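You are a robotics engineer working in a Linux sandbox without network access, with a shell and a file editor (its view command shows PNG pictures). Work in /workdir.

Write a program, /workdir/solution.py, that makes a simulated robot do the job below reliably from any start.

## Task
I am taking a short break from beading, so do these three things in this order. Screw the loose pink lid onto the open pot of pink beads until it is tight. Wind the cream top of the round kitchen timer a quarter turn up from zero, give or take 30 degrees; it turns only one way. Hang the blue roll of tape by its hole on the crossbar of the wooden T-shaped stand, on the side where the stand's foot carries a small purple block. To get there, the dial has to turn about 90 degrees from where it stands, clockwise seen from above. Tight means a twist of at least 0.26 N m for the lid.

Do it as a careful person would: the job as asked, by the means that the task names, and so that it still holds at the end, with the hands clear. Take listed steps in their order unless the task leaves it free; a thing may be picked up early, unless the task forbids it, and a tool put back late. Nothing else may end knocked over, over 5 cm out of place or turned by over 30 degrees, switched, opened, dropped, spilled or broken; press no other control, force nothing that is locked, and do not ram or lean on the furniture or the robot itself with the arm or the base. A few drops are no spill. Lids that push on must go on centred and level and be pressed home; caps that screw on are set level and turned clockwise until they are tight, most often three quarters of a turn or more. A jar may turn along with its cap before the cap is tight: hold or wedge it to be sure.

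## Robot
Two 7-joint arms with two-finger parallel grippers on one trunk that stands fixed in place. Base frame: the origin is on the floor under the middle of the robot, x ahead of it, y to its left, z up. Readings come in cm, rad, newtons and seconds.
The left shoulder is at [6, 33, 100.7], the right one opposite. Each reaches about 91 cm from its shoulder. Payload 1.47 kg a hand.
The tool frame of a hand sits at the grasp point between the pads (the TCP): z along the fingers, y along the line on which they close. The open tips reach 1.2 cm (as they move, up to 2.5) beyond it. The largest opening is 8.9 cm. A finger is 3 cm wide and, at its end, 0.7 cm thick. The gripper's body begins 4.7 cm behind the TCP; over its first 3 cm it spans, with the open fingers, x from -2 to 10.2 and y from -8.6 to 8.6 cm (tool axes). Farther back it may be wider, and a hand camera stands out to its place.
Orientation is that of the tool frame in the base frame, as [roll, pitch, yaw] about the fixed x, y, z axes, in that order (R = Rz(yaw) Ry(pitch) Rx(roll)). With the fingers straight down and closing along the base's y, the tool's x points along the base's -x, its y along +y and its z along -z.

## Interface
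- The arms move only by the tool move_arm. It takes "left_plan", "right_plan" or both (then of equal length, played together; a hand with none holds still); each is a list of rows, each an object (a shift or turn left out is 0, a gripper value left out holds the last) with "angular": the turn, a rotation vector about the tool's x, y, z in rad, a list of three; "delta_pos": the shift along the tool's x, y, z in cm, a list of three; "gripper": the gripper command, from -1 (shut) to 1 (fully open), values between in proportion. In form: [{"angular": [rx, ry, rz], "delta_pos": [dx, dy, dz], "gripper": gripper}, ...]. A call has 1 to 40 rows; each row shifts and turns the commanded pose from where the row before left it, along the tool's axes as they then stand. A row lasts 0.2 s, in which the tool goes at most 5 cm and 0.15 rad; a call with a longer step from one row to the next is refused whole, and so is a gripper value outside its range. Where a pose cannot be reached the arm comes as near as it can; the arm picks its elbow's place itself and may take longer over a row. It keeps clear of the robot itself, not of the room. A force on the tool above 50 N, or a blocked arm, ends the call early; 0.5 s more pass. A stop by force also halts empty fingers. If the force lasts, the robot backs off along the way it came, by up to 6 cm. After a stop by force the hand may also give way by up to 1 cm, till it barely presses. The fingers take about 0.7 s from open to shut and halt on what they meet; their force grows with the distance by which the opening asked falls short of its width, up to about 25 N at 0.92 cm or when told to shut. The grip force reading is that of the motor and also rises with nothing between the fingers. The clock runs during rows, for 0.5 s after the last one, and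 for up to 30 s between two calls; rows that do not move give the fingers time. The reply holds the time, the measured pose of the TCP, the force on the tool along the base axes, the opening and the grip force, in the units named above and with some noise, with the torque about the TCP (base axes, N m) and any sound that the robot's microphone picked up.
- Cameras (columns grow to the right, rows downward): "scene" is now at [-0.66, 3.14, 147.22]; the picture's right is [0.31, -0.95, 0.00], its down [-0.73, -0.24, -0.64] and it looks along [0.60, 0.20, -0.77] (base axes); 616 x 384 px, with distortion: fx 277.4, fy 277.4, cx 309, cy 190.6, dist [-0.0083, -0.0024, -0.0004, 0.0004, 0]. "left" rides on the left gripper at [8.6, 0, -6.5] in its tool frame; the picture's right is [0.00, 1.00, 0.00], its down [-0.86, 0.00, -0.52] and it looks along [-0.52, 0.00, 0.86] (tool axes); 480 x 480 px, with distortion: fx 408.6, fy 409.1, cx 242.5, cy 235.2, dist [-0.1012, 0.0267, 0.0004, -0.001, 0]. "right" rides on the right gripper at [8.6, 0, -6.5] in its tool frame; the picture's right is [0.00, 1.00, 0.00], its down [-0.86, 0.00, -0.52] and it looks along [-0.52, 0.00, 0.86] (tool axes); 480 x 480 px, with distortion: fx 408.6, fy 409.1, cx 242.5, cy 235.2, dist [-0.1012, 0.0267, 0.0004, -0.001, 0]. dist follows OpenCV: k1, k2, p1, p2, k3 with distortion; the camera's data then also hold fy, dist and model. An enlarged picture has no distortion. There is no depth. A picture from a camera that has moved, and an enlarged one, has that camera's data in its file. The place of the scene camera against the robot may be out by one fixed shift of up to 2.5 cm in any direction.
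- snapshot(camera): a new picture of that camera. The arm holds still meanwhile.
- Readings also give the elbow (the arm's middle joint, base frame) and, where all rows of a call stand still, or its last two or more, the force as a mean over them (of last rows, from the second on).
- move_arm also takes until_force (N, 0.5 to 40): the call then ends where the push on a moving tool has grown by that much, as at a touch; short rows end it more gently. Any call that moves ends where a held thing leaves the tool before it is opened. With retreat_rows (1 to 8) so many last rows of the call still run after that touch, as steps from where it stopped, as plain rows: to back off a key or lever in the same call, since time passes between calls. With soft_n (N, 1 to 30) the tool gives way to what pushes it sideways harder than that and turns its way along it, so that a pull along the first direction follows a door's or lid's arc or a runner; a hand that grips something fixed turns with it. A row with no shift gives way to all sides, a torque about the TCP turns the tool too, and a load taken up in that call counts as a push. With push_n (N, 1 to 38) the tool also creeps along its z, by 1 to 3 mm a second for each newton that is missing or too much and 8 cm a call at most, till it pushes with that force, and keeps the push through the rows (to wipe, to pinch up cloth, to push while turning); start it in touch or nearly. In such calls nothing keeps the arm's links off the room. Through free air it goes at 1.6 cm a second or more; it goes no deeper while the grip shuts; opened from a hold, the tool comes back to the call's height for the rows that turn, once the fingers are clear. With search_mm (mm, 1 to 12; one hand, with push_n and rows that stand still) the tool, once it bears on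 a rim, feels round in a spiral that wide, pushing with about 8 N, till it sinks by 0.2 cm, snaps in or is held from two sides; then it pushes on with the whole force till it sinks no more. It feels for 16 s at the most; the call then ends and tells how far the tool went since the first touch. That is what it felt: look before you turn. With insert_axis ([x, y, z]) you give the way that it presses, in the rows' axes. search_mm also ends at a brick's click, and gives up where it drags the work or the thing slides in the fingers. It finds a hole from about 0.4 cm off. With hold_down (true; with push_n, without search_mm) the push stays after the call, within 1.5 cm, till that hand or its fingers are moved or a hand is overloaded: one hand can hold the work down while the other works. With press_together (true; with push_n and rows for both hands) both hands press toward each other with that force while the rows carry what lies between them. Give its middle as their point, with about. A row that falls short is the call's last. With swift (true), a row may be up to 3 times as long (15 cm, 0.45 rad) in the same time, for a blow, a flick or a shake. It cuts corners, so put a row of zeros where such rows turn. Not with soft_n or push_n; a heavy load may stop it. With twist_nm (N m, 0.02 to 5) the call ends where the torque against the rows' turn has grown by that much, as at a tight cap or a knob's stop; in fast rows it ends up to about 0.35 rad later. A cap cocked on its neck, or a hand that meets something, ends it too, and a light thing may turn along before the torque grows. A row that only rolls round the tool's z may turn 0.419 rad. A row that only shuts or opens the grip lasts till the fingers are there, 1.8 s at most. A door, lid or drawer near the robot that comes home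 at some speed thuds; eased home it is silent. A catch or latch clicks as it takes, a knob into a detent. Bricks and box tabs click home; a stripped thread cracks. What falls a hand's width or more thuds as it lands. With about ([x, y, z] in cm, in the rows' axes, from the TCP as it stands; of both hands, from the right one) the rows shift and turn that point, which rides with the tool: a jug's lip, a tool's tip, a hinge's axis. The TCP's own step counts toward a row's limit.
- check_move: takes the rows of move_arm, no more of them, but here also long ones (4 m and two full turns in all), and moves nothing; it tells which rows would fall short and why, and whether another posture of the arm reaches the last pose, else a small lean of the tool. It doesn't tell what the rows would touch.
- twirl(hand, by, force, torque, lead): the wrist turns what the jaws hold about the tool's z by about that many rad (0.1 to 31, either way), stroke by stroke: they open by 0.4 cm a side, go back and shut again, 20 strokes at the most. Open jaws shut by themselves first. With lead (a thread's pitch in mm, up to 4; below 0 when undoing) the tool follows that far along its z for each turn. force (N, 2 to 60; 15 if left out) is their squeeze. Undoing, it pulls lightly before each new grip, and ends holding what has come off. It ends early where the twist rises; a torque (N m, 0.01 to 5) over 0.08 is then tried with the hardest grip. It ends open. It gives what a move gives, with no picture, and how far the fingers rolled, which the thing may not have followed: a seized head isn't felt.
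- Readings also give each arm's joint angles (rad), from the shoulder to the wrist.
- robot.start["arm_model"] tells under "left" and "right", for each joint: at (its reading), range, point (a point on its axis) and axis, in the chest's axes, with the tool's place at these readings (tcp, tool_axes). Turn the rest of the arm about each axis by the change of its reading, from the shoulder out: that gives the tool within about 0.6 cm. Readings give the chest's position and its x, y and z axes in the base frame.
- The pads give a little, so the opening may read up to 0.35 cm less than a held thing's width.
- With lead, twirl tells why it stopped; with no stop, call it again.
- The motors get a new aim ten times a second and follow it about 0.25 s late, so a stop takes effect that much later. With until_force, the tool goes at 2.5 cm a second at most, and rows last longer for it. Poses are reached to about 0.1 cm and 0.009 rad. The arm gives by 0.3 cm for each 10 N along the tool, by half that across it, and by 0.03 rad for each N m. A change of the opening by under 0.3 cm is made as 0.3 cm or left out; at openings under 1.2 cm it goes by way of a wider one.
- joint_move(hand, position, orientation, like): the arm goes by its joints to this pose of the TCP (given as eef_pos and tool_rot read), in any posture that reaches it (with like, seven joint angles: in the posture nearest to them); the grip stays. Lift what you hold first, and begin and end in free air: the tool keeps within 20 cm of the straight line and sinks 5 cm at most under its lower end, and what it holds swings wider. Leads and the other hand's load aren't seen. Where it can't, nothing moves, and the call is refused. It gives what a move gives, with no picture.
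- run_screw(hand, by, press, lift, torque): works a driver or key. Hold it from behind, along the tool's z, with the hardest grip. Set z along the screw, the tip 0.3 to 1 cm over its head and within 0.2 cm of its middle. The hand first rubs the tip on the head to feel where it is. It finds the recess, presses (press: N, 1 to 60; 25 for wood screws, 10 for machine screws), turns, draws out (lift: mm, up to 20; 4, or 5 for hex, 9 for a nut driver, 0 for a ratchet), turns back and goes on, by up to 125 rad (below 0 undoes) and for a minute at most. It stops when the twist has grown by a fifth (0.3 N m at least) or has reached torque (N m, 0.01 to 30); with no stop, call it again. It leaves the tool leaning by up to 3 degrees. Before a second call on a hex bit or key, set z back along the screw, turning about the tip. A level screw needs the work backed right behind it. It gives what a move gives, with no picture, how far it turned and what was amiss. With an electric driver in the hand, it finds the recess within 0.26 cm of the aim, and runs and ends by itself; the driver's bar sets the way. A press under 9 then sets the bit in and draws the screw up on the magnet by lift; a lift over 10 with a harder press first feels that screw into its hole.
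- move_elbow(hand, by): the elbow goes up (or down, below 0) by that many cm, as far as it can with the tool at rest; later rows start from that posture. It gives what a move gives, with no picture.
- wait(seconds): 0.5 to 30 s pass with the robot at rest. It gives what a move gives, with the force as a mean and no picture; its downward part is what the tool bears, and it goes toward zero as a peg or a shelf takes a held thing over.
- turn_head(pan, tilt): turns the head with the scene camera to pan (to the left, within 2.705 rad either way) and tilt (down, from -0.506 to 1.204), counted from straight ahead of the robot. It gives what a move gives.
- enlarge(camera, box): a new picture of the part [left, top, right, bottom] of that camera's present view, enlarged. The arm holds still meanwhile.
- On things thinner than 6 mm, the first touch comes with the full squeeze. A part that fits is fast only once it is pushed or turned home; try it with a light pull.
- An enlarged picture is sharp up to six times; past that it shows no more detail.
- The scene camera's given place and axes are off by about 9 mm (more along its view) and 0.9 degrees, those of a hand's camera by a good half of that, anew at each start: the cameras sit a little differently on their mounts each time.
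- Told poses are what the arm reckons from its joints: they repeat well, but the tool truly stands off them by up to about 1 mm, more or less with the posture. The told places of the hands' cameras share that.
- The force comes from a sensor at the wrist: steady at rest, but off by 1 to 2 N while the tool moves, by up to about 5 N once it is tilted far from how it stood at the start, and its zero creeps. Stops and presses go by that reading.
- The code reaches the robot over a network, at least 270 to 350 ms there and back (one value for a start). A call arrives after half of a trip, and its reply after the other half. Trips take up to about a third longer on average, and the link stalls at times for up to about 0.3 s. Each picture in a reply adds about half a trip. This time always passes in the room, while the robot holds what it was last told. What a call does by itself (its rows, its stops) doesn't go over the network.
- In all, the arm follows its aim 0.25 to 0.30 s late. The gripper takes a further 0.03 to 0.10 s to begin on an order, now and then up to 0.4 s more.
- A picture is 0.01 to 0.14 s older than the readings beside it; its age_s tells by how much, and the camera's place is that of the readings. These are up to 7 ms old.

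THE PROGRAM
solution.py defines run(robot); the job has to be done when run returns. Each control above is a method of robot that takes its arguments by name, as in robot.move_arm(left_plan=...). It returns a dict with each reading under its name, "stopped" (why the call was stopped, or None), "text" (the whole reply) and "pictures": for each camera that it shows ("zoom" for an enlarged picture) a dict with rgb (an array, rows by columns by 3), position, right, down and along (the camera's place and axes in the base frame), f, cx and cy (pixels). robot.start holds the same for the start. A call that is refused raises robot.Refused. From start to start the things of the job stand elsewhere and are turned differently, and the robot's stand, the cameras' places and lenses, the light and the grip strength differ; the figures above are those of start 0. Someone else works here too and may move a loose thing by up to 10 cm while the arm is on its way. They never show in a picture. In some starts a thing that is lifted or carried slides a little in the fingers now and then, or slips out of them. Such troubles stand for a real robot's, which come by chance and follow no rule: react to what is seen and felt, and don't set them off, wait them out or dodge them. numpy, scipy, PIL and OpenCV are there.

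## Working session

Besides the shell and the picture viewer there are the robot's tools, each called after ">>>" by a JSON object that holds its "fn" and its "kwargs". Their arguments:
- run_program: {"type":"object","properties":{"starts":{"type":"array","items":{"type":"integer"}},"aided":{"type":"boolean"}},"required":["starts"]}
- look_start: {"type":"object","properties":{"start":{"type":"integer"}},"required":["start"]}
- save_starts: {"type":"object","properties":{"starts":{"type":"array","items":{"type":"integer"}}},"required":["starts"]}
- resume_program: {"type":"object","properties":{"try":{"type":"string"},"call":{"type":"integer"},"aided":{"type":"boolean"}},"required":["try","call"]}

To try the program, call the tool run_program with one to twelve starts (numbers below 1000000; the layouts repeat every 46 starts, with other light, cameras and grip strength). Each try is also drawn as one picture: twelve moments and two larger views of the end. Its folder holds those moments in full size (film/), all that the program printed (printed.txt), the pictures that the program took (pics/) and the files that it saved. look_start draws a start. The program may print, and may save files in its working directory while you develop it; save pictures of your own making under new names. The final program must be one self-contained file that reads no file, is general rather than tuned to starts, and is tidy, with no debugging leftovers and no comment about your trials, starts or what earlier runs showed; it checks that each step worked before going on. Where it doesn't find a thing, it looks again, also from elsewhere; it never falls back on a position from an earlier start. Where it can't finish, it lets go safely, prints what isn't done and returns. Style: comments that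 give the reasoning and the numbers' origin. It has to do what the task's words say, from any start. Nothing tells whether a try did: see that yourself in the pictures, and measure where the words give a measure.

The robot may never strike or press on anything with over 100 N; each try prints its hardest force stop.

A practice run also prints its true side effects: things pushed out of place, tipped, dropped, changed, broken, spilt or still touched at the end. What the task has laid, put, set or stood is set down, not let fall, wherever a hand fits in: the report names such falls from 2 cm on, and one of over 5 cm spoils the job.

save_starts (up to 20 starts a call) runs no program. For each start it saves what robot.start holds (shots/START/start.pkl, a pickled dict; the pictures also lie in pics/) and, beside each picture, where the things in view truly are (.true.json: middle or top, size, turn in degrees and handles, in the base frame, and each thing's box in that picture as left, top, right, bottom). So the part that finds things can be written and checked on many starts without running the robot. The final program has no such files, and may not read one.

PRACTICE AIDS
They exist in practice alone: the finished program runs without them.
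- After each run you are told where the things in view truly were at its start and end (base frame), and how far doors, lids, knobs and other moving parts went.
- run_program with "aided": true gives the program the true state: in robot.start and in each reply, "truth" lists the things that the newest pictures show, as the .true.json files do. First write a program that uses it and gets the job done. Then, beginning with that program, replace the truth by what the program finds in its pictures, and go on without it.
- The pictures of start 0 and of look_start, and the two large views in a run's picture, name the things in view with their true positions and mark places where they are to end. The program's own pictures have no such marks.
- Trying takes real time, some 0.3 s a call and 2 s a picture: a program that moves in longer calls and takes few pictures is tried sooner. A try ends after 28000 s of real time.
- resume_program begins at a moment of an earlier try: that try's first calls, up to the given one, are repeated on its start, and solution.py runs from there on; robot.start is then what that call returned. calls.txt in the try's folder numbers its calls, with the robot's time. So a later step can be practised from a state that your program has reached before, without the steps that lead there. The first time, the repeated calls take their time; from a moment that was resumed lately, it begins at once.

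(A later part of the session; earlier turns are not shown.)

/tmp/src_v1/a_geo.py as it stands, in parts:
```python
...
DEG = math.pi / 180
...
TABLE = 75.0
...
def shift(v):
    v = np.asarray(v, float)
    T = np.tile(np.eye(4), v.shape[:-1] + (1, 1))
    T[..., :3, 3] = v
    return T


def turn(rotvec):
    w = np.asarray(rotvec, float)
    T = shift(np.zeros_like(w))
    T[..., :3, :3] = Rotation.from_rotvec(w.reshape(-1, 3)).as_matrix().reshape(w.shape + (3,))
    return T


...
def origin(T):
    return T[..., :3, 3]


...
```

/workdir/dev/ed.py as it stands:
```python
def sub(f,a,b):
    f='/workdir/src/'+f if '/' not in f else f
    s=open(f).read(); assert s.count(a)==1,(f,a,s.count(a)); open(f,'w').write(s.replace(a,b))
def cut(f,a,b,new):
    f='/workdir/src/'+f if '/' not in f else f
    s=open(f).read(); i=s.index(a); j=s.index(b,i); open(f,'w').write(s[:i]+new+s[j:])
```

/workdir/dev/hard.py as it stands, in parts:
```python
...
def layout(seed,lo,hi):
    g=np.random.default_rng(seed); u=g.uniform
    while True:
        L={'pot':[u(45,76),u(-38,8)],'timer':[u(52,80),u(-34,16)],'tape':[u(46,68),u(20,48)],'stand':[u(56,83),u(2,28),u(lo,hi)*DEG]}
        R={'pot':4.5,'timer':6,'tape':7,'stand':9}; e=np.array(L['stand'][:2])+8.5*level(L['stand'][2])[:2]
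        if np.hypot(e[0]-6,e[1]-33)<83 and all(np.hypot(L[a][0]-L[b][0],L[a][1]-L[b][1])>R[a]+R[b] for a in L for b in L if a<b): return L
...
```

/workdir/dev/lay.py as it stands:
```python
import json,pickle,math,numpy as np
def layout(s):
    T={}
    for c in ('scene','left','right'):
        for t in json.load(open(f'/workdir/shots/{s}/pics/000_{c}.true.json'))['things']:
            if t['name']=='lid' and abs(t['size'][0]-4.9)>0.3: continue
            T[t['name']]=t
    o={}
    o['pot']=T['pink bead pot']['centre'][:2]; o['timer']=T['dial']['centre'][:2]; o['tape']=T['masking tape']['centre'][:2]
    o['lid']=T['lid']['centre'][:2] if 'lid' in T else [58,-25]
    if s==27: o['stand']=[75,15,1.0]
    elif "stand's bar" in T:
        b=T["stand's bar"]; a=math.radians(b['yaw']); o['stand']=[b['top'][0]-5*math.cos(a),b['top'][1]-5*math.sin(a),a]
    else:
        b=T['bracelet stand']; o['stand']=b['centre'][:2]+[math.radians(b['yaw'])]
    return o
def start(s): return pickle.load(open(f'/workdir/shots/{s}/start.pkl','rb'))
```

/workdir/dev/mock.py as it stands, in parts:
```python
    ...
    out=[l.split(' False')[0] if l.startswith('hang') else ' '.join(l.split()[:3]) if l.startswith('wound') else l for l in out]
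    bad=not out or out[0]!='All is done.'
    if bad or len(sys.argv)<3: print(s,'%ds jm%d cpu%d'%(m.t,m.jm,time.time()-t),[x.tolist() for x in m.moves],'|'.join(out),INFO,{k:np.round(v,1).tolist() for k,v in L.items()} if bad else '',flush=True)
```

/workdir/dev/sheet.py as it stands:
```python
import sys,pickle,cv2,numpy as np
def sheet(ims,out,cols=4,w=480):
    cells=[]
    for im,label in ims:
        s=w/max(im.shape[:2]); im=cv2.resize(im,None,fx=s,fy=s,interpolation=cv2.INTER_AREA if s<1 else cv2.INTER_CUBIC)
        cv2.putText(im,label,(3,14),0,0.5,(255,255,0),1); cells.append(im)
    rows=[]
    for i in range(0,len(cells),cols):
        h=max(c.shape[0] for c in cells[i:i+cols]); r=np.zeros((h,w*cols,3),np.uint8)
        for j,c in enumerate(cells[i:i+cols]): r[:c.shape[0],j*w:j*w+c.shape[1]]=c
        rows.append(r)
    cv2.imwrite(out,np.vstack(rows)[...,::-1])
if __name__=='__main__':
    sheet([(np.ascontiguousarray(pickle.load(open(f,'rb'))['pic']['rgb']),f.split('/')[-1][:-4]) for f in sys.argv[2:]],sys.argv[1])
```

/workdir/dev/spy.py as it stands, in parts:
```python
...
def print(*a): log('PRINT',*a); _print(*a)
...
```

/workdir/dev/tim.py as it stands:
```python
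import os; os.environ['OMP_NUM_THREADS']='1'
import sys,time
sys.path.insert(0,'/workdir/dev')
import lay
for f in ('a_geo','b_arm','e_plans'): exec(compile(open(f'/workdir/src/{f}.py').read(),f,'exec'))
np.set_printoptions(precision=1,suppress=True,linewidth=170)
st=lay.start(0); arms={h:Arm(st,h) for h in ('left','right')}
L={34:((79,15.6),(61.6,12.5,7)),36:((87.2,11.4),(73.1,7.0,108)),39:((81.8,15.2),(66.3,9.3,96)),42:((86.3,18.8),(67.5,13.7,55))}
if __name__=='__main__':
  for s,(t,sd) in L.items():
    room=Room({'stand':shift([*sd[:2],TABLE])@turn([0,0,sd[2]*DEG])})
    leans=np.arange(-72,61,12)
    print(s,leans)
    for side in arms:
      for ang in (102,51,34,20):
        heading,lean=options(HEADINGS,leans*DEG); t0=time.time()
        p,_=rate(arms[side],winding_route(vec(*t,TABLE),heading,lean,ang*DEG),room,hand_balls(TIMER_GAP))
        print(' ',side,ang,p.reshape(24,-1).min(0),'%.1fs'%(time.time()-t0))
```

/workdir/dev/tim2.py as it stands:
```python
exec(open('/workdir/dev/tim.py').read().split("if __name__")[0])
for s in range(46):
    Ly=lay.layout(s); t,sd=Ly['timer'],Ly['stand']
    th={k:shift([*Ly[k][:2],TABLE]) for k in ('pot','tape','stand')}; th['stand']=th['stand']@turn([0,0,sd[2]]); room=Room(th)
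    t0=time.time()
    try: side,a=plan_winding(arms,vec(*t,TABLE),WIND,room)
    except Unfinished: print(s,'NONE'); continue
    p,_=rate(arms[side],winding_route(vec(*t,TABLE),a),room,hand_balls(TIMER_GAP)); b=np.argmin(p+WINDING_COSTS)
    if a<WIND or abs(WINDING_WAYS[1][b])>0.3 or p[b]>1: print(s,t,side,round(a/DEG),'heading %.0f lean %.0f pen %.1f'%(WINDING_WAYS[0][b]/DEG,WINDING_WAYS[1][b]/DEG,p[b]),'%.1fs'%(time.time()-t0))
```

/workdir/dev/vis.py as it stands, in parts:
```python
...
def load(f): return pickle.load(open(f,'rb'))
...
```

```bash
cd /workdir; for s in 36 42 39 34; do echo == $s; grep -E "wound|dial forces|grasp left timer|== (wind|put|find)|tape plan|(left|right) timer (0.[6-9]|1)" runs/043_start$s/log.txt | cut -c1-170; done
```

```text
== 36
  94   see 82 right timer 1.00 [-0.2  -0.21] moved 0.2 
  96 == find the things True {'pink bead pot': 168.0, 'kitchen timer': -146.0} 0.0
 224 == put the pot back True {'pink bead pot': 151.0, 'kitchen timer': -146.0} 0.0
 243   see 183 left timer 0.96 [-0.12  0.08] moved 0.3 
 262   see 189 left timer 0.95 [-0.    0.17] moved 0.1 
 269 grasp left timer 6.16 21.7
 278 dial forces [2.6, 2.5, 5.7, 8.9, 12.2, 13.0, 5.0, 3.3]
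 278 wound left 13 stroke 13 lean 60 [-0.29  1.77  1.61  0.74 -0.9   0.66 -1.02]
 283 grasp left timer 6.16 21.6
 292 dial forces [2.5, 2.6, 6.1, 9.6, 12.9, 13.0, 5.1, 3.0]
 292 wound left 24 stroke 13 lean 60 [-0.28  1.77  1.63  0.73 -0.91  0.67 -1.02]
 296 grasp left timer 6.19 22.2
 305 dial forces [2.4, 2.7, 6.3, 9.5, 12.6, 13.6, 5.2, 3.1]
 305 wound left 35 stroke 13 lean 60 [-0.29  1.76  1.61  0.73 -0.88  0.67 -1.02]
 309 grasp left timer 6.12 22.1
 318 dial forces [2.8, 2.6, 6.2, 9.5, 12.8, 12.9, 4.9, 3.1]
 318 wound left 46 stroke 13 lean 60 [-0.29  1.77  1.63  0.73 -0.92  0.66 -1.02]
 322 grasp left timer 6.16 21.2
 331 dial forces [2.4, 2.7, 6.3, 9.5, 12.6, 12.9, 5.5, 3.1]
 331 wound left 57 stroke 13 lean 60 [-0.28  1.77  1.64  0.72 -0.92  0.68 -1.02]
 335 grasp left timer 6.19 21.6
 344 dial forces [2.9, 5.2, 7.2, 10.4, 13.7, 14.5, 7.4, 3.4]
 344 wound left 68 stroke 13 lean 60 [-0.29  1.77  1.61  0.74 -0.9   0.66 -1.02]
 348 grasp left timer 6.12 22.2
 357 dial forces [2.9, 2.8, 6.3, 9.6, 12.6, 12.3, 4.5, 3.1]
 357 wound left 80 stroke 13 lean 60 [-0.28  1.77  1.64  0.72 -0.92  0.68 -1.02]
 361 grasp left timer 6.16 21.7
 370 dial forces [2.5, 2.4, 6.3, 9.5, 12.6, 13.0, 5.5, 2.9]
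 370 wound left 91 stroke 13 lean 60 [-0.28  1.76  1.61  0.72 -0.9   0.67 -1.02]
 374 grasp left timer 6.19 21.7
 383 dial forces [2.7, 2.6, 6.2, 9.1, 11.9, 12.7, 5.5, 3.2]
 383 wound left 101 stroke 12 lean 60 [-0.31  1.78  1.63  0.77 -0.95  0.64 -0.98]
 387   see 264 left timer 0.98 [-0.    0.21] moved 0.3 
 387 == wind the timer True {'pink bead pot': 151.0, 'kitchen timer': -149.0} 102.2
 414 tape plan [[71.0, 31.0, 83.0], [70.0, 25.0, 88.0], [69.0, 18.0, 92.0]]
== 42
 102   see 86 left timer 0.99 [ 0.1  -0.03] moved 0.6 
 105 == find the things True {'pink bead pot': 108.0, 'kitchen timer': 170.0} 0.0
 304 == put the pot back True {'pink bead pot': 99.0, 'kitchen timer': 170.0} 0.0
 319   see 217 left timer 0.98 [ 0.09 -0.02] moved 0.1 
 337   see 223 left timer 0.86 [0.15 0.07] moved 0.1 
 344 grasp left timer 6.13 27.8
 353 dial forces [-0.1, -0.2, 3.4, 6.6, 9.7, 7.4, 0.9, -1.1]
 353 wound left 25 stroke 26 lean 72 [-0.17  1.43  0.39  0.66  1.08  0.94 -1.93]
 358 grasp left timer 6.16 26.9
 367 dial forces [0.1, -0.2, 3.3, 6.7, 9.8, 7.2, 0.7, -1.1]
 367 wound left 49 stroke 26 lean 72 [-0.18  1.43  0.41  0.67  1.06  0.93 -1.92]
 372 grasp left timer 6.16 27.4
 380 dial forces [-0.4, 0.2, 3.7, 6.6, 9.9, 8.1, 0.1, -1.2]
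 380 wound left 73 stroke 26 lean 72 [-0.18  1.45  0.42  0.64  1.04  0.94 -1.92]
 385 grasp left timer 6.13 27.7
 393 dial forces [0.3, 2.0, 5.6, 8.4, 6.5, 1.8, -1.1]
 393 wound left 97 stroke 26 lean 72 [-0.19  1.43  0.44  0.67  1.02  0.92 -1.92]
 397   see 258 left timer 0.87 [0.15 0.09] moved 0.3 
 397 == wind the timer True {'pink bead pot': 99.0, 'kitchen timer': 166.0} 92.1
 423 tape plan [[60.0, 42.0, 78.0], [64.0, 37.0, 78.0], [74.0, 23.0, 92.0]]
 463 tape plan [[62.0, 40.0, 78.0], [66.0, 35.0, 78.0], [74.0, 23.0, 92.0]]
 477 tape plan [[58.0, 37.0, 83.0], [66.0, 30.0, 87.0], [74.0, 23.0, 92.0]]
== 39
  71 == find the things True {'pink bead pot': -60.0, 'kitchen timer': -94.0} 0.0
 279 == put the pot back True {'pink bead pot': -70.0, 'kitchen timer': -94.0} 0.0
 303   see 179 left timer 0.97 [-0.18  0.05] moved 0.1 
 310 grasp left timer 6.19 28.0
 321 dial forces [0.1, 0.1, 3.5, 6.7, 10.1, 9.0, 10.1, 2.8, 0.2]
 321 wound left 33 stroke 34 lean 36 [-0.29  1.42  1.1   0.78 -0.56  0.99 -1.07]
 326 grasp left timer 6.19 27.6
 337 dial forces [-0.1, 0.5, 3.5, 6.9, 9.9, 10.0, 10.4, 2.5, 0.1]
 337 wound left 65 stroke 34 lean 36 [-0.29  1.42  1.1   0.77 -0.57  1.   -1.06]
 341 grasp left timer 6.19 27.7
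 352 dial forces [-0.2, 0.4, 4.0, 6.9, 10.2, 9.7, 10.3, 2.2, 0.2]
 352 wound left 97 stroke 34 lean 36 [-0.29  1.42  1.11  0.77 -0.57  1.   -1.07]
 357   see 209 left timer 0.97 [-0.12  0.09] moved 0.2 
 357 == wind the timer True {'pink bead pot': -70.0, 'kitchen timer': -98.0} 95.0
 378 tape plan [[59.0, 36.0, 78.0], [61.0, 32.0, 78.0], [65.0, 21.0, 92.0]]
== 34
  63 == find the things True {'pink bead pot': 150.0, 'kitchen timer': 88.0} 0.0
 264 == put the pot back True {'pink bead pot': 135.0, 'kitchen timer': 88.0} 0.0
 286   see 174 left timer 1.00 [ 0.02 -0.  ] moved 0.1 
 295 grasp left timer 6.19 28.0
 306 dial forces [0.0, -0.3, 3.6, 6.5, 9.3, 9.6, 9.5, 1.8, 0.2]
 306 wound left 33 stroke 34 lean 12 [ 0.12  1.15  0.19  0.76 -0.03  1.09 -0.79]
 311 grasp left timer 6.15 28.3
 322 dial forces [0.2, 0.2, 3.4, 6.0, 9.3, 9.1, 8.7, 1.5, 0.0]
 322 wound left 65 stroke 34 lean 12 [ 0.11  1.17  0.2   0.73 -0.03  1.11 -0.79]
 327 grasp left timer 6.12 27.7
 339 dial forces [-0.1, -0.2, 3.5, 6.4, 9.4, 7.8, 11.2, 10.9, 1.7, 0.1]
 339 wound left 97 stroke 34 lean 12 [ 0.11  1.18  0.21  0.7  -0.04  1.13 -0.8 ]
 344   see 206 left timer 1.00 [-0.    0.07] moved 0.3 
 344 == wind the timer True {'pink bead pot': 135.0, 'kitchen timer': 88.0} 98.6
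 363 tape plan [[56.0, 37.0, 83.0], [63.0, 42.0, 85.0], [73.0, 32.0, 89.0], [77.0, 14.0, 92.0]]
```

View /workdir/runs/043_start36/film.png

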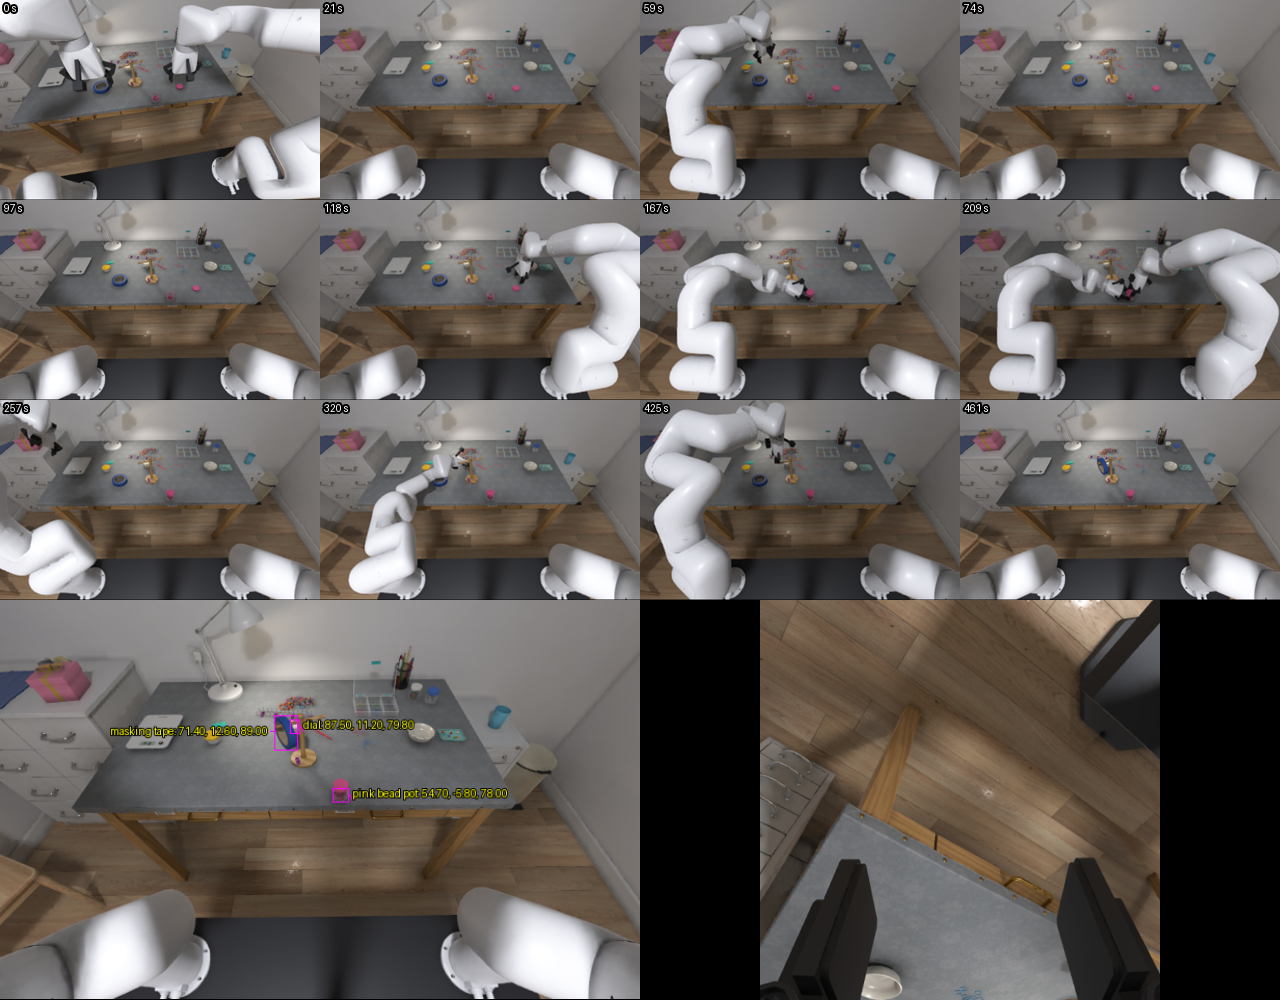

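```bash
cd /workdir; (timeout 570 python3 dev/mock.py "range(100,160,2)" q > /tmp/m1.txt 2>&1 &); timeout 570 python3 dev/mock.py "range(101,161,2)" q > /tmp/m2.txt 2>&1; cat /tmp/m1.txt /tmp/m2.txt | cut -c1-520
```

```text
100 227s jm38 cpu23 [] The lid is tight: it bore 0.40 N m.|All is done. ['over -0.0', 'lift 8.0 n4 high 26 t13'] {'pot': [53.4, -12.1], 'lid': [46.8, -24.0], 'timer': [73.3, 19.9], 'tape': [46.9, 39.9], 'stand': [57.2, 27.9, 3.0]}
102 224s jm36 cpu25 [] The lid is tight: it bore 0.40 N m.|All is done. ['over -0.0', 'lift 2.5 n3 high 6 t10'] {'pot': [57.9, -14.1], 'lid': [48.3, -20.8], 'timer': [78.2, 19.1], 'tape': [42.9, 34.3], 'stand': [64.0, 25.3, -2.2]}
104 217s jm33 cpu21 [] The lid is tight: it bore 0.40 N m.|All is done. ['over -0.0', 'lift 2.5 n3 high 8 t10'] {'pot': [55.1, -18.0], 'lid': [47.1, -24.6], 'timer': [76.2, 9.3], 'tape': [39.9, 23.8], 'stand': [55.3, 4.8, 2.5]}
106 238s jm34 cpu20 [] The lid is tight: it bore 0.40 N m.|All is done. ['over -0.0', 'lift 8.0 n3 high 23 t7'] {'pot': [58.4, -34.1], 'lid': [63.6, -25.4], 'timer': [90.2, 9.7], 'tape': [60.8, 21.9], 'stand': [70.0, -3.2, 0.9]}
108 218s jm33 cpu17 [] The lid is tight: it bore 0.40 N m.|All is done. ['over 0.0', 'lift 2.5 n3 high 33 t5'] {'pot': [55.5, -34.1], 'lid': [53.3, -20.0], 'timer': [75.8, 12.1], 'tape': [48.9, 38.0], 'stand': [71.9, -2.7, 0.6]}
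110 267s jm40 cpu20 [[67.0, -6.0], [57.0, -11.0]] The lid is tight: it bore 0.40 N m.|All is done. ['over 0.0', 'lift 2.5 n3 high 23 t6'] {'pot': [66.6, -5.8], 'lid': [62.3, -25.0], 'timer': [83.4, 18.5], 'tape': [55.4, 37.8], 'stand': [63.6, 9.7, 0.2]}
112 241s jm33 cpu20 [] The lid is tight: it bore 0.40 N m.|All is done. ['over -0.0', 'lift 8.0 n3 high 15 t9'] {'pot': [58.2, -5.7], 'lid': [59.0, -24.6], 'timer': [84.5, 12.5], 'tape': [60.3, 30.7], 'stand': [67.3, 8.2, 1.2]}
114 211s jm29 cpu18 [] The lid is tight: it bore 0.40 N m.|All is done. ['over -0.0', 'lift 8.0 n3 high 34 t7'] {'pot': [44.4, -17.0], 'lid': [48.3, -29.8], 'timer': [76.5, 19.7], 'tape': [40.7, 16.1], 'stand': [66.1, -3.9, 0.9]}
116 244s jm33 cpu21 [[53.0, -20.0], [58.0, -24.0]] The lid is tight: it bore 0.40 N m.|All is done. ['over 0.0', 'lift 2.5 n3 high 16 t7'] {'pot': [52.7, -19.5], 'lid': [40.3, -27.5], 'timer': [69.8, 14.9], 'tape': [36.4, 42.5], 'stand': [47.4, 3.2, -3.0]}
118 328s jm45 cpu22 [[75.0, -27.0], [65.0, -24.0]] The lid is tight: it bore 0.40 N m.|All is done. ['over -0.6', 'lift 2.5 n3 high 6 t9'] {'pot': [75.1, -26.7], 'lid': [62.3, -27.8], 'timer': [85.7, 8.4], 'tape': [65.1, 44.8], 'stand': [71.4, 23.9, -2.7]}
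120 253s jm36 cpu21 [[46.0, -15.0], [55.0, -16.0]] The lid is tight: it bore 0.40 N m.|All is done. ['over 0.0', 'lift 8.0 n4 high 34 t7'] {'pot': [46.0, -15.1], 'lid': [50.6, -27.0], 'timer': [75.3, 10.1], 'tape': [49.2, 24.1], 'stand': [51.8, 4.7, -1.4]}
122 227s jm34 cpu20 [] The lid is tight: it bore 0.40 N m.|All is done. ['over -0.0', 'lift 2.5 n3 high 32 t5'] {'pot': [47.7, -0.9], 'lid': [50.6, -28.9], 'timer': [78.6, 11.4], 'tape': [43.9, 38.6], 'stand': [67.5, 1.0, 0.6]}
124 229s jm35 cpu20 [] The lid is tight: it bore 0.40 N m.|All is done. ['over -0.0', 'lift 8.0 n3 high 29 t7'] {'pot': [65.8, -10.3], 'lid': [57.8, -24.2], 'timer': [84.7, 18.7], 'tape': [56.4, 18.4], 'stand': [78.8, 3.7, -2.1]}
126 219s jm34 cpu20 [] The lid is tight: it bore 0.40 N m.|All is done. ['over -0.0', 'lift 2.5 n3 high 16 t9'] {'pot': [53.0, -36.8], 'lid': [40.1, -20.2], 'timer': [64.7, 9.2], 'tape': [45.2, 45.2], 'stand': [51.4, -0.9, 1.8]}
128 261s jm42 cpu24 [[65.0, -8.0], [60.0, -9.0]] The lid is tight: it bore 0.40 N m.|All is done. ['over -0.0', 'lift 8.0 n3 high 12 t9'] {'pot': [65.2, -8.5], 'lid': [56.3, -20.2], 'timer': [77.3, 15.8], 'tape': [59.7, 35.5], 'stand': [62.1, 18.1, 0.9]}
130 321s jm68 cpu61 [[66.0, -32.0], [65.0, -29.0]] The lid is tight: it bore 0.40 N m.|While trying to hang up the tape: found no way to bring the tape to the bar.|While trying to hang up the tape: found no way to bring the tape to the bar.|While trying to hang up the tape: found no way to bring the tape to the bar.|While trying to hang up the tape: found no way to bring the tape to the bar.|While trying to hang up the tape: found no way to bring the tape to the bar.|While trying to hang up the tape: found no way t
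132 319s jm41 cpu24 [[71.0, -4.0], [60.0, -8.0]] The lid is tight: it bore 0.40 N m.|All is done. ['over -0.0', 'lift 2.5 n3 high 6 t9'] {'pot': [70.7, -3.7], 'lid': [57.9, -29.3], 'timer': [82.8, 13.1], 'tape': [52.6, 32.5], 'stand': [60.5, 18.1, 1.1]}
134 280s jm41 cpu19 [[67.0, -14.0], [60.0, -21.0]] The lid is tight: it bore 0.40 N m.|All is done. ['over -0.0', 'lift 2.5 n3 high 17 t6'] {'pot': [67.3, -13.9], 'lid': [63.2, -22.2], 'timer': [84.6, 17.6], 'tape': [67.3, 36.4], 'stand': [66.9, 6.4, 0.6]}
136 231s jm40 cpu18 [] The lid is tight: it bore 0.40 N m.|All is done. ['over 0.0', 'lift 2.5 n3 high 13 t6'] {'pot': [51.5, -11.4], 'lid': [42.8, -27.5], 'timer': [71.9, 11.4], 'tape': [42.9, 39.1], 'stand': [54.7, 8.5, 0.2]}
138 210s jm29 cpu15 [] The lid is tight: it bore 0.40 N m.|All is done. ['over -0.0', 'lift 2.5 n3 high 6 t6'] {'pot': [45.9, -38.6], 'lid': [41.2, -20.6], 'timer': [71.8, 19.5], 'tape': [37.2, 21.1], 'stand': [47.3, 1.9, 0.2]}
140 273s jm46 cpu19 [[67.0, 2.0], [67.0, -11.0]] The lid is tight: it bore 0.40 N m.|All is done. ['over -0.0', 'lift 2.5 n3 high 6 t7'] {'pot': [66.5, 1.8], 'lid': [52.6, -27.3], 'timer': [81.6, 15.2], 'tape': [58.7, 38.4], 'stand': [51.7, -1.7, 2.8]}
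142 257s jm39 cpu23 [[37.0, -9.0], [55.0, -14.0]] The lid is tight: it bore 0.40 N m.|All is done. ['over -0.0', 'lift 8.0 n4 high 37 t8'] {'pot': [36.7, -8.9], 'lid': [40.5, -20.4], 'timer': [70.2, 18.9], 'tape': [36.2, 23.9], 'stand': [47.6, 10.1, 0.3]}
144 246s jm35 cpu20 [] The lid is tight: it bore 0.40 N m.|All is done. ['over 0.0', 'lift 2.5 n3 high 22 t7'] {'pot': [62.3, -17.6], 'lid': [58.6, -26.0], 'timer': [82.1, 14.1], 'tape': [58.4, 36.8], 'stand': [66.8, 11.8, 0.1]}
146 246s jm35 cpu24 [[53.0, -9.0], [57.0, -11.0]] The lid is tight: it bore 0.40 N m.|All is done. ['over -0.0', 'lift 8.0 n3 high 13 t10'] {'pot': [53.1, -8.8], 'lid': [41.0, -27.0], 'timer': [65.5, 13.7], 'tape': [48.8, 28.6], 'stand': [40.9, 7.0, 1.7]}
101 257s jm40 cpu24 [[64.0, -2.0], [60.0, -16.0]] The lid is tight: it bore 0.40 N m.|All is done. ['over -0.0', 'lift 2.5 n3 high 11 t9'] {'pot': [63.8, -2.3], 'lid': [62.6, -24.1], 'timer': [62.2, 9.4], 'tape': [68.6, 27.3], 'stand': [84.0, 2.4, 1.9]}
103 221s jm33 cpu21 [] The lid is tight: it bore 0.40 N m.|All is done. ['over 0.0', 'lift 8.0 n4 high 44 t8'] {'pot': [46.0, -31.3], 'lid': [47.5, -21.4], 'timer': [78.0, -29.1], 'tape': [44.1, 36.5], 'stand': [62.6, 9.5, -0.1]}
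105 222s jm36 cpu23 [] The lid is tight: it bore 0.40 N m.|All is done. ['over -0.0', 'lift 8.0 n3 high 9 t11'] {'pot': [59.0, -9.6], 'lid': [52.2, -26.6], 'timer': [72.4, -23.6], 'tape': [48.3, 33.3], 'stand': [55.0, 14.6, 2.3]}
107 215s jm33 cpu21 [] The lid is tight: it bore 0.40 N m.|All is done. ['over -0.0', 'lift 2.5 n3 high 10 t9'] {'pot': [40.1, -34.9], 'lid': [45.3, -22.9], 'timer': [81.4, -20.8], 'tape': [42.3, 19.1], 'stand': [65.5, 4.5, 2.7]}
109 264s jm43 cpu24 [[64.0, -4.0], [57.0, -6.0]] The lid is tight: it bore 0.40 N m.|All is done. ['over -0.0', 'lift 8.0 n3 high 5 t11'] {'pot': [63.9, -4.0], 'lid': [53.0, -26.7], 'timer': [70.8, -24.9], 'tape': [47.5, 31.6], 'stand': [64.5, 28.0, 3.0]}
111 220s jm33 cpu20 [] The lid is tight: it bore 0.40 N m.|All is done. ['over -0.0', 'lift 8.0 n4 high 35 t9'] {'pot': [54.9, -36.2], 'lid': [43.6, -22.2], 'timer': [76.5, -30.7], 'tape': [48.7, 41.6], 'stand': [56.7, 21.2, -1.0]}
113 271s jm46 cpu22 [[63.0, 4.0], [60.0, 1.0]] The lid is tight: it bore 0.40 N m.|All is done. ['over 0.0', 'lift 8.0 n4 high 35 t7'] {'pot': [62.6, 4.2], 'lid': [53.8, -22.2], 'timer': [67.5, -12.0], 'tape': [57.7, 40.6], 'stand': [73.5, 22.1, -0.0]}
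115 221s jm31 cpu18 [] The lid is tight: it bore 0.40 N m.|All is done. ['over 0.0', 'lift 2.5 n3 high 18 t6'] {'pot': [47.5, -33.8], 'lid': [44.3, -25.7], 'timer': [72.8, -4.5], 'tape': [50.0, 43.3], 'stand': [58.4, 2.4, -0.6]}
117 259s jm40 cpu27 [[39.0, 7.0], [47.0, -8.0]] The lid is tight: it bore 0.40 N m.|All is done. ['over -0.0', 'lift 2.5 n3 high 11 t10'] {'pot': [38.5, 6.8], 'lid': [40.8, -21.7], 'timer': [80.7, -20.3], 'tape': [44.7, 18.2], 'stand': [62.3, -2.4, 2.0]}
119 262s jm42 cpu21 [[72.0, -1.0], [62.0, -9.0]] The lid is tight: it bore 0.40 N m.|All is done. ['over -0.6', 'lift 2.5 n3 high 6 t11'] {'pot': [71.6, -0.7], 'lid': [62.9, -28.6], 'timer': [75.2, -32.9], 'tape': [64.0, 16.5], 'stand': [74.8, 27.3, -2.3]}
121 262s jm41 cpu22 [[69.0, -20.0], [60.0, -21.0]] The lid is tight: it bore 0.40 N m.|All is done. ['over -0.0', 'lift 8.0 n4 high 30 t8'] {'pot': [69.0, -19.9], 'lid': [56.1, -21.8], 'timer': [70.7, -0.2], 'tape': [52.2, 35.0], 'stand': [55.7, 17.6, -1.1]}
123 227s jm37 cpu19 [] The lid is tight: it bore 0.40 N m.|All is done. ['over -1.1', 'lift 2.5 n3 high 6 t8'] {'pot': [56.4, -29.7], 'lid': [45.9, -22.6], 'timer': [71.6, 9.6], 'tape': [41.6, 40.8], 'stand': [56.8, 2.6, -2.1]}
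125 214s jm31 cpu19 [] The lid is tight: it bore 0.40 N m.|All is done. ['over -0.0', 'lift 2.5 n3 high 6 t9'] {'pot': [43.5, -19.9], 'lid': [40.6, -29.7], 'timer': [76.2, -12.0], 'tape': [46.3, 34.2], 'stand': [60.4, 21.3, 1.3]}
127 267s jm43 cpu17 [[62.0, -11.0], [57.0, -13.0]] The lid is tight: it bore 0.40 N m.|All is done. ['over -0.0', 'lift 8.0 n4 high 39 t6'] {'pot': [62.1, -11.0], 'lid': [60.4, -27.5], 'timer': [74.4, -8.2], 'tape': [62.7, 33.1], 'stand': [60.6, 8.3, -1.4]}
129 270s jm42 cpu19 [[45.0, 2.0], [50.0, -9.0]] The lid is tight: it bore 0.40 N m.|All is done. ['over -0.0', 'lift 8.0 n4 high 47 t5'] {'pot': [44.5, 1.5], 'lid': [41.2, -21.8], 'timer': [81.4, 11.8], 'tape': [34.7, 20.4], 'stand': [61.2, 4.6, 0.5]}
131 254s jm38 cpu23 [[65.0, 0.0], [57.0, -11.0]] The lid is tight: it bore 0.40 N m.|All is done. ['over -0.0', 'lift 2.5 n3 high 10 t9'] {'pot': [65.0, 0.0], 'lid': [55.3, -26.4], 'timer': [76.8, -4.7], 'tape': [59.8, 40.7], 'stand': [56.6, 15.3, 1.0]}
133 217s jm33 cpu23 [] The lid is tight: it bore 0.40 N m.|All is done. ['over -0.0', 'lift 8.0 n4 high 37 t11'] {'pot': [54.8, -10.2], 'lid': [56.6, -27.7], 'timer': [68.1, 2.8], 'tape': [52.4, 19.3], 'stand': [70.6, 24.8, 1.5]}
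135 222s jm33 cpu23 [] The lid is tight: it bore 0.40 N m.|All is done. ['over -0.0', 'lift 8.0 n3 high 15 t11'] {'pot': [51.7, -6.4], 'lid': [45.4, -22.9], 'timer': [81.7, -3.9], 'tape': [42.4, 29.0], 'stand': [63.4, 14.8, 2.1]}
137 250s jm36 cpu22 [[69.0, -16.0], [60.0, -21.0]] The lid is tight: it bore 0.40 N m.|All is done. ['over -0.0', 'lift 2.5 n3 high 9 t8'] {'pot': [69.0, -15.5], 'lid': [59.2, -28.2], 'timer': [67.1, -2.3], 'tape': [55.7, 47.0], 'stand': [71.4, 20.8, 2.5]}
139 212s jm28 cpu21 [] The lid is tight: it bore 0.40 N m.|All is done. ['over 0.0', 'lift 8.0 n4 high 51 t9'] {'pot': [52.4, -38.4], 'lid': [40.3, -20.5], 'timer': [58.3, -21.7], 'tape': [45.9, 41.4], 'stand': [44.3, 4.2, -1.7]}
141 249s jm36 cpu20 [[42.0, 1.0], [55.0, -6.0]] The lid is tight: it bore 0.40 N m.|All is done. ['over 0.0', 'lift 2.5 n3 high 7 t8'] {'pot': [42.4, 0.9], 'lid': [45.1, -22.9], 'timer': [57.8, 10.1], 'tape': [43.0, 37.0], 'stand': [44.2, 17.7, 2.7]}
143 261s jm40 cpu21 [[63.0, -16.0], [60.0, -21.0]] The lid is tight: it bore 0.40 N m.|All is done. ['over 0.0', 'lift 8.0 n4 high 37 t6'] {'pot': [63.5, -15.7], 'lid': [49.9, -23.5], 'timer': [73.8, 7.5], 'tape': [48.1, 19.6], 'stand': [59.3, -0.9, -0.9]}
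145 237s jm38 cpu20 [] The lid is tight: it bore 0.40 N m.|All is done. ['over -0.0', 'lift 8.0 n4 high 29 t8'] {'pot': [53.8, 1.8], 'lid': [54.4, -27.9], 'timer': [78.7, -2.0], 'tape': [50.8, 39.9], 'stand': [59.5, 25.0, -1.4]}
147 216s jm32 cpu21 [] The lid is tight: it bore 0.40 N m.|All is done. ['over 0.0', 'lift 8.0 n4 high 31 t8'] {'pot': [53.7, -26.4], 'lid': [42.3, -24.8], 'timer': [65.8, 2.2], 'tape': [46.9, 16.7], 'stand': [47.8, 0.4, -1.4]}
149 214s jm30 cpu15 [] The lid is tight: it bore 0.40 N m.|All is done. ['over 0.0', 'lift 8.0 n4 high 48 t6'] {'pot': [44.0, -32.1], 'lid': [45.0, -20.8], 'timer': [68.8, -20.9], 'tape': [47.3, 33.9], 'stand': [45.9, -0.3, -1.3]}
151 225s jm37 cpu27 [] The lid is tight: it bore 0.40 N m.|All is done. ['over -0.0', 'lift 2.5 n3 high 6 t11'] {'pot': [53.0, -5.9], 'lid': [51.8, -23.1], 'timer': [67.2, -11.5], 'tape': [43.9, 44.0], 'stand': [60.8, 10.6, -2.9]}
```

```bash
cd /workdir; python3 - <<'E'
import sys; sys.path.insert(0,'dev')
from ed import *
sub('dev/mock.py',"    bad=not out or out[0]!='All is done.'","    out=list(dict.fromkeys(l for l in out if not l.startswith('The lid is tight')))\n    bad=not out or out[0]!='All is done.'")
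E
grep "^130" /tmp/m1.txt | rev | cut -c1-150 | rev; cat dev/hard.py; mkdir -p /tmp/stress; rm -rf /tmp/stress/*; nohup python3 dev/mock.py "range(160,360)" q > /tmp/stress/m3.txt 2>&1 &
```

```text
"""plan_tape alone on layouts like the real ones; argv: range, yaw lo, yaw hi"""
import sys; A=sys.argv; sys.argv=['x']
exec(open('/workdir/dev/mock.py').read().split("if __name__")[0])
st=lay.start(0); arm=Arm(st,'left'); right=Arm(st,'right')
_,qp=choose(right,route_of(hand_pose(vec(24,-62,112),-60*DEG)),0,Room({}),hand_balls(FULL_GAP),'park'); c,r=right.balls(qp[None],hand_balls(8.9))
def layout(seed,lo,hi):
    g=np.random.default_rng(seed); u=g.uniform
    while True:
        L={'pot':[u(45,76),u(-38,8)],'timer':[u(52,80),u(-34,16)],'tape':[u(46,68),u(20,48)],'stand':[u(56,83),u(2,28),u(lo,hi)*DEG]}
        R={'pot':4.5,'timer':6,'tape':7,'stand':9}; e=np.array(L['stand'][:2])+8.5*level(L['stand'][2])[:2]
        if np.hypot(e[0]-6,e[1]-33)<83 and all(np.hypot(L[a][0]-L[b][0],L[a][1]-L[b][1])>R[a]+R[b] for a in L for b in L if a<b): return L
if __name__=='__main__':
  for s in eval(A[1]):
    L=layout(s,float(A[2]),float(A[3]))
    if len(A)>4:
        g=np.random.default_rng(s)
        while True:
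            L["tape"]=(np.array(L["stand"][:2])+g.uniform(11.3,16)*level(g.uniform(70,230)*DEG)[:2]).tolist()
            if all(np.hypot(*(np.array(L["tape"])-L[k]))>10 for k in ("pot","timer")): break
    W={k:shift([*v[:2],TABLE]) for k,v in L.items()}; W['stand']=W['stand']@turn([0,0,L['stand'][2]])
    room=Room(W,Tab(30),(c[0],r)).without('tape'); t=time.time(); INFO.clear()
    try: p=plan_tape(arm,W['tape'],room); out='ok '+str(INFO)
    except Unfinished: out='FAIL t%.0f'%(time.time()-t)
    print(s,out,'stand',np.round(L['stand'][:2]),'%.0f'%(L['stand'][2]/DEG),'tape',np.round(L['tape']),flush=True)bash: rev: command not found
bash: rev: command not found
```

```bash
cd /workdir; grep "^130" /tmp/m1.txt | grep -o "{.*"; python3 dev/tim2.py | head -0; cat > /tmp/t3.py <<'E'
import sys; sys.argv=['x']
exec(open('/workdir/dev/hard.py').read().split("if __name__")[0].split('\n',1)[1])
for s in range(46):
    L=lay.layout(s)
    W={k:shift([*v[:2],TABLE]) for k,v in L.items() if k!='lid'}; W['stand']=W['stand']@turn([0,0,L['stand'][2]])
    e=origin(W['stand'])+8.5*W['stand'][:3,0]
    print(s,'end dist %.0f'%np.hypot(e[0]-6,e[1]-33),'out %.0f'%((L['stand'][2]-np.arctan2(e[1]-33,e[0]-6))/DEG%360),end=' | ')
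E
python3 /tmp/t3.py
```

```text
{'pot': [66.2, -31.6], 'lid': [58.3, -20.4], 'timer': [82.0, 13.7], 'tape': [55.7, 40.3], 'stand': [75.6, -3.6, -0.4]}Exception ignored on flushing sys.stdout:
BrokenPipeError: [Errno 32] Broken pipe
Traceback (most recent call last):
  File "/tmp/t3.py", line 2, in <module>
    exec(open('/workdir/dev/hard.py').read().split("if __name__")[0].split('\n',1)[1])
    ~~~~^^^^^^^^^^^^^^^^^^^^^^^^^^^^^^^^^^^^^^^^^^^^^^^^^^^^^^^^^^^^^^^^^^^^^^^^^^^^^^
  File "<string>", line 2
    exec(open('/workdir/dev/mock.py').read().split("
                                                   ^
SyntaxError: unterminated string literal (detected at line 2)
```

```bash
cd /workdir; cat > /tmp/t3.py <<'E'
import sys; sys.path.insert(0,'/workdir/dev')
import lay, numpy as np
R=[]
for s in range(46):
    L=lay.layout(s); x,y,a=L['stand']; e=np.array([x+8.5*np.cos(a),y+8.5*np.sin(a)])
    R.append((round(np.hypot(e[0]-6,e[1]-33)),round((np.degrees(a-np.arctan2(e[1]-33,e[0]-6))+180)%360-180),s))
print(sorted(R)[::-1])
E
python3 /tmp/t3.py
```

```text
[(82, 21, 30), (81, 21, 13), (79, -72, 16), (78, 13, 44), (78, 11, 25), (78, -19, 12), (77, 69, 20), (77, 13, 10), (75, 27, 24), (74, 66, 27), (74, -58, 45), (73, 100, 31), (72, 109, 11), (72, 106, 32), (72, 88, 38), (72, 85, 18), (71, 152, 40), (71, 90, 41), (71, 57, 22), (70, 111, 23), (70, 105, 37), (69, 97, 15), (69, 84, 1), (69, -10, 7), (69, -72, 28), (68, 66, 42), (68, -131, 4), (67, 123, 36), (67, 68, 5), (67, 24, 34), (67, -56, 35), (67, -172, 6), (66, 148, 17), (65, -110, 0), (61, 110, 39), (60, -144, 26), (59, 115, 19), (57, -122, 43), (56, 173, 21), (56, -140, 33), (55, -153, 29), (54, 99, 14), (54, -144, 8), (50, 139, 9), (48, 160, 2), (45, -78, 3)]
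```

```bash
cd /workdir; ./build.sh; awk 'length>100{print FILENAME": "FNR": "length}' src/*.py; diff -u /tmp/src_v1/f_job.py src/f_job.py | grep '^[+-]' | cut -c1-120; sed -n '/^# The timer/,/^# The tape/p' src/e_plans.py
```

```text
2051 solution.py
src/f_job.py: 76: 101
--- /tmp/src_v1/f_job.py	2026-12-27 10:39:41.473641067 +0000
+++ src/f_job.py	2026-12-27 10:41:53.276670148 +0000
-LOOKOUTS = (("right", 52, -26), ("left", 52, 26), ("right", 72, -14), ("left", 72, 14))
+LOOKOUTS = (("right", vec(52, -26, TABLE)), ("left", vec(52, 26, TABLE)),
+            ("right", vec(72, -14, TABLE)), ("left", vec(72, 14, TABLE)))
-        self.eyes = Eyes(self.body)
+        self.eyes = Eyes(self.body, self.things)
-        for side, x, y in LOOKOUTS:
+        last_seen = [self.place(name) for name in missing if name in self.things]
+        for side, spot in sorted(LOOKOUTS, key=lambda at: sum(length(at[1] - p) for p in last_seen)):
-            views = route_of(viewing(vec(x, y, TABLE), heading, lean, 48.0))
+            views = route_of(viewing(spot, heading, lean, 48.0))
-        arm, balls = self.arms[side], hand_balls(gap)
+        arm, balls, too_tight = self.arms[side], hand_balls(gap), 0.0
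-            others = (room or self.room(side)).without(name)
-            cost = costs(self.place(name)) if callable(costs) else costs
-            best, posture = choose(arm, routes_for(self.place(name)), cost, others, balls,
-                                   f"work on the {name}")
+            others, routes = (room or self.room(side)).without(name), routes_for(self.place(name))
+            cost = too_tight + (costs(self.place(name)) if callable(costs) else costs)
+            best, posture = choose(arm, routes, cost, others, balls, f"work on the {name}")
+            if moved < 1.0:
+                too_tight = too_tight + 5.0 * (np.arange(len(routes)) == best)
-        self.survey("stand", "pot", "lid", "tape")
+        self.survey(*THINGS)
-        """Wind the timer up to WIND, from wherever it stands by now, with the better placed arm."""
+        """Wind the timer up to WIND, from wherever it stands by now."""
+        body = self.body
+        if self.dial() > WOUND:
+            return
-        heading, lean = options(HEADINGS, np.array([0, -12, 12, -24, 24]) * DEG)
-        costs = 5 * np.abs(lean)
-        while self.dial() < WIND - 6 * DEG:
-            # One stroke if either arm has room for it, else shorter ones.
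-            choices = []
-            for share, side in itertools.product((1, 2, 3), ("right", "left")):
-                angle = min(WIND - self.dial(), WIND / share)
-                penalty, _ = rate(self.arms[side],
-                                  winding_route(self.place("timer"), heading, lean, angle),
-                                  Room(self.things, self.table).without("timer"),
-                                  hand_balls(TIMER_GAP))
-                choices.append(((penalty + costs).min() + 3 * share, side, angle))
-            _, side, angle = min(choices)
-            self.park("left" if side == "right" else "right")
-
-            def routes_for(timer):
-                return winding_route(timer, heading, lean, angle)
-
-            best = self.approach(side, "timer", routes_for, costs, TIMER_GAP)
-            self.body.reach(side, routes_for(self.place("timer"))[best, 1])
+        side, stroke = plan_winding(self.arms, self.place("timer"), WIND - self.dial(),
+                                    Room(self.things, self.table).without("timer"))
+        best = self.approach(side, "timer", lambda timer: winding_route(timer, stroke),
+                             WINDING_COSTS, TIMER_GAP)
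+        timer = self.place("timer")
+        above, first, *_ = winding_route(timer, stroke)[best]
+        body.reach(side, first)
+        while self.dial() < WOUND:
+            angle = min(stroke, WIND - self.dial())
+            body.reach(side, *(swung(first, timer, -angle * k / 8) for k in range(7, -1, -1)))
+        body.move(side, above, step=2.5)
+        self.look(side, "timer")
-        body.move(side, backed(body.pose(side), 7.0), step=2.5, within=1.0)
# The timer.  Its scale has 60 minutes, so it runs back by 0.1 degree a second.  It is wound a
# little past the quarter, to stand near it when the tape hangs.
RUN_BACK = 0.1 * DEG
WIND, WOUND = 102 * DEG, 96 * DEG        # aimed at, and near enough to that
TIMER_GAP = 8.5
# Far out, the arm reaches it only with the hand leaning back, and in a narrow range of headings.
WINDING_WAYS = options(np.arange(0, 360, 7.5) * DEG, np.arange(-72, 25, 12) * DEG)
WINDING_COSTS = 4 * np.abs(WINDING_WAYS[1])


def winding_route(timer, angle):
    """The pads hold the top 1.4 cm behind their tips.  The base must not be gripped, so the tips
    stay 0.9 cm over it, and their lower corners, where the hand leans, half of that."""
    heading, lean = WINDING_WAYS
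    tips = TIMER_BASE + np.maximum(0.9, 0.45 + FINGER_WIDTH / 2 * np.abs(np.sin(lean)))
    held, reach = timer + vec(0, 0, tips + 1.4 * np.cos(lean)), tip_reach(2 * TIMER_RADIUS) - 1.4
    turns = [hand_pose(held, heading - angle * k / 4, lean, reach) for k in range(5)]
    return route_of(backed(turns[0], LOOK_BACK), *turns)


def plan_winding(arms, timer, angle, room):
    """The better placed arm, and the stroke in which it can turn the top: all of the angle at
    once if there is room, else a part.  A further stroke costs as much as 1.2 cm less room."""
    least, plan = np.inf, None
    for strokes, side in itertools.product((1, 2, 3, 4, 6, 8), arms):
        if 1.5 * strokes < least:
            routes = winding_route(timer, angle / strokes)
            penalty, _ = rate(arms[side], routes, room, hand_balls(TIMER_GAP))
            cost = (penalty + WINDING_COSTS).min() + 1.5 * strokes
            if cost < least:
                least, plan = cost, (side, angle / strokes)
    if plan is None:
        raise Unfinished("found no way to work on the timer")
    return plan


# The tape.
```

```bash
cd /workdir; cat runs/0[34]*/log.txt | grep SOUND | cut -c6- | sort | uniq -c | sort -rn | head; python3 - <<'E'
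import sys; sys.path.insert(0,'/workdir/dev')
from sheet import sheet
import pickle,numpy as np
fs=['043_start36/p189_left','043_start36/p264_left','043_start42/p223_left','043_start42/p258_left','043_start39/p179_left','043_start39/p209_left','043_start34/p174_left','043_start34/p206_left']
sheet([(np.ascontiguousarray(pickle.load(open(f'/workdir/runs/{f}.pkl','rb'))['pic']['rgb'][90:390,90:390]),f) for f in fs],'/tmp/a.png',4,360)
E
```

```text
      1   SOUND heard: thud, thud, thud
      1   SOUND heard: thud
```

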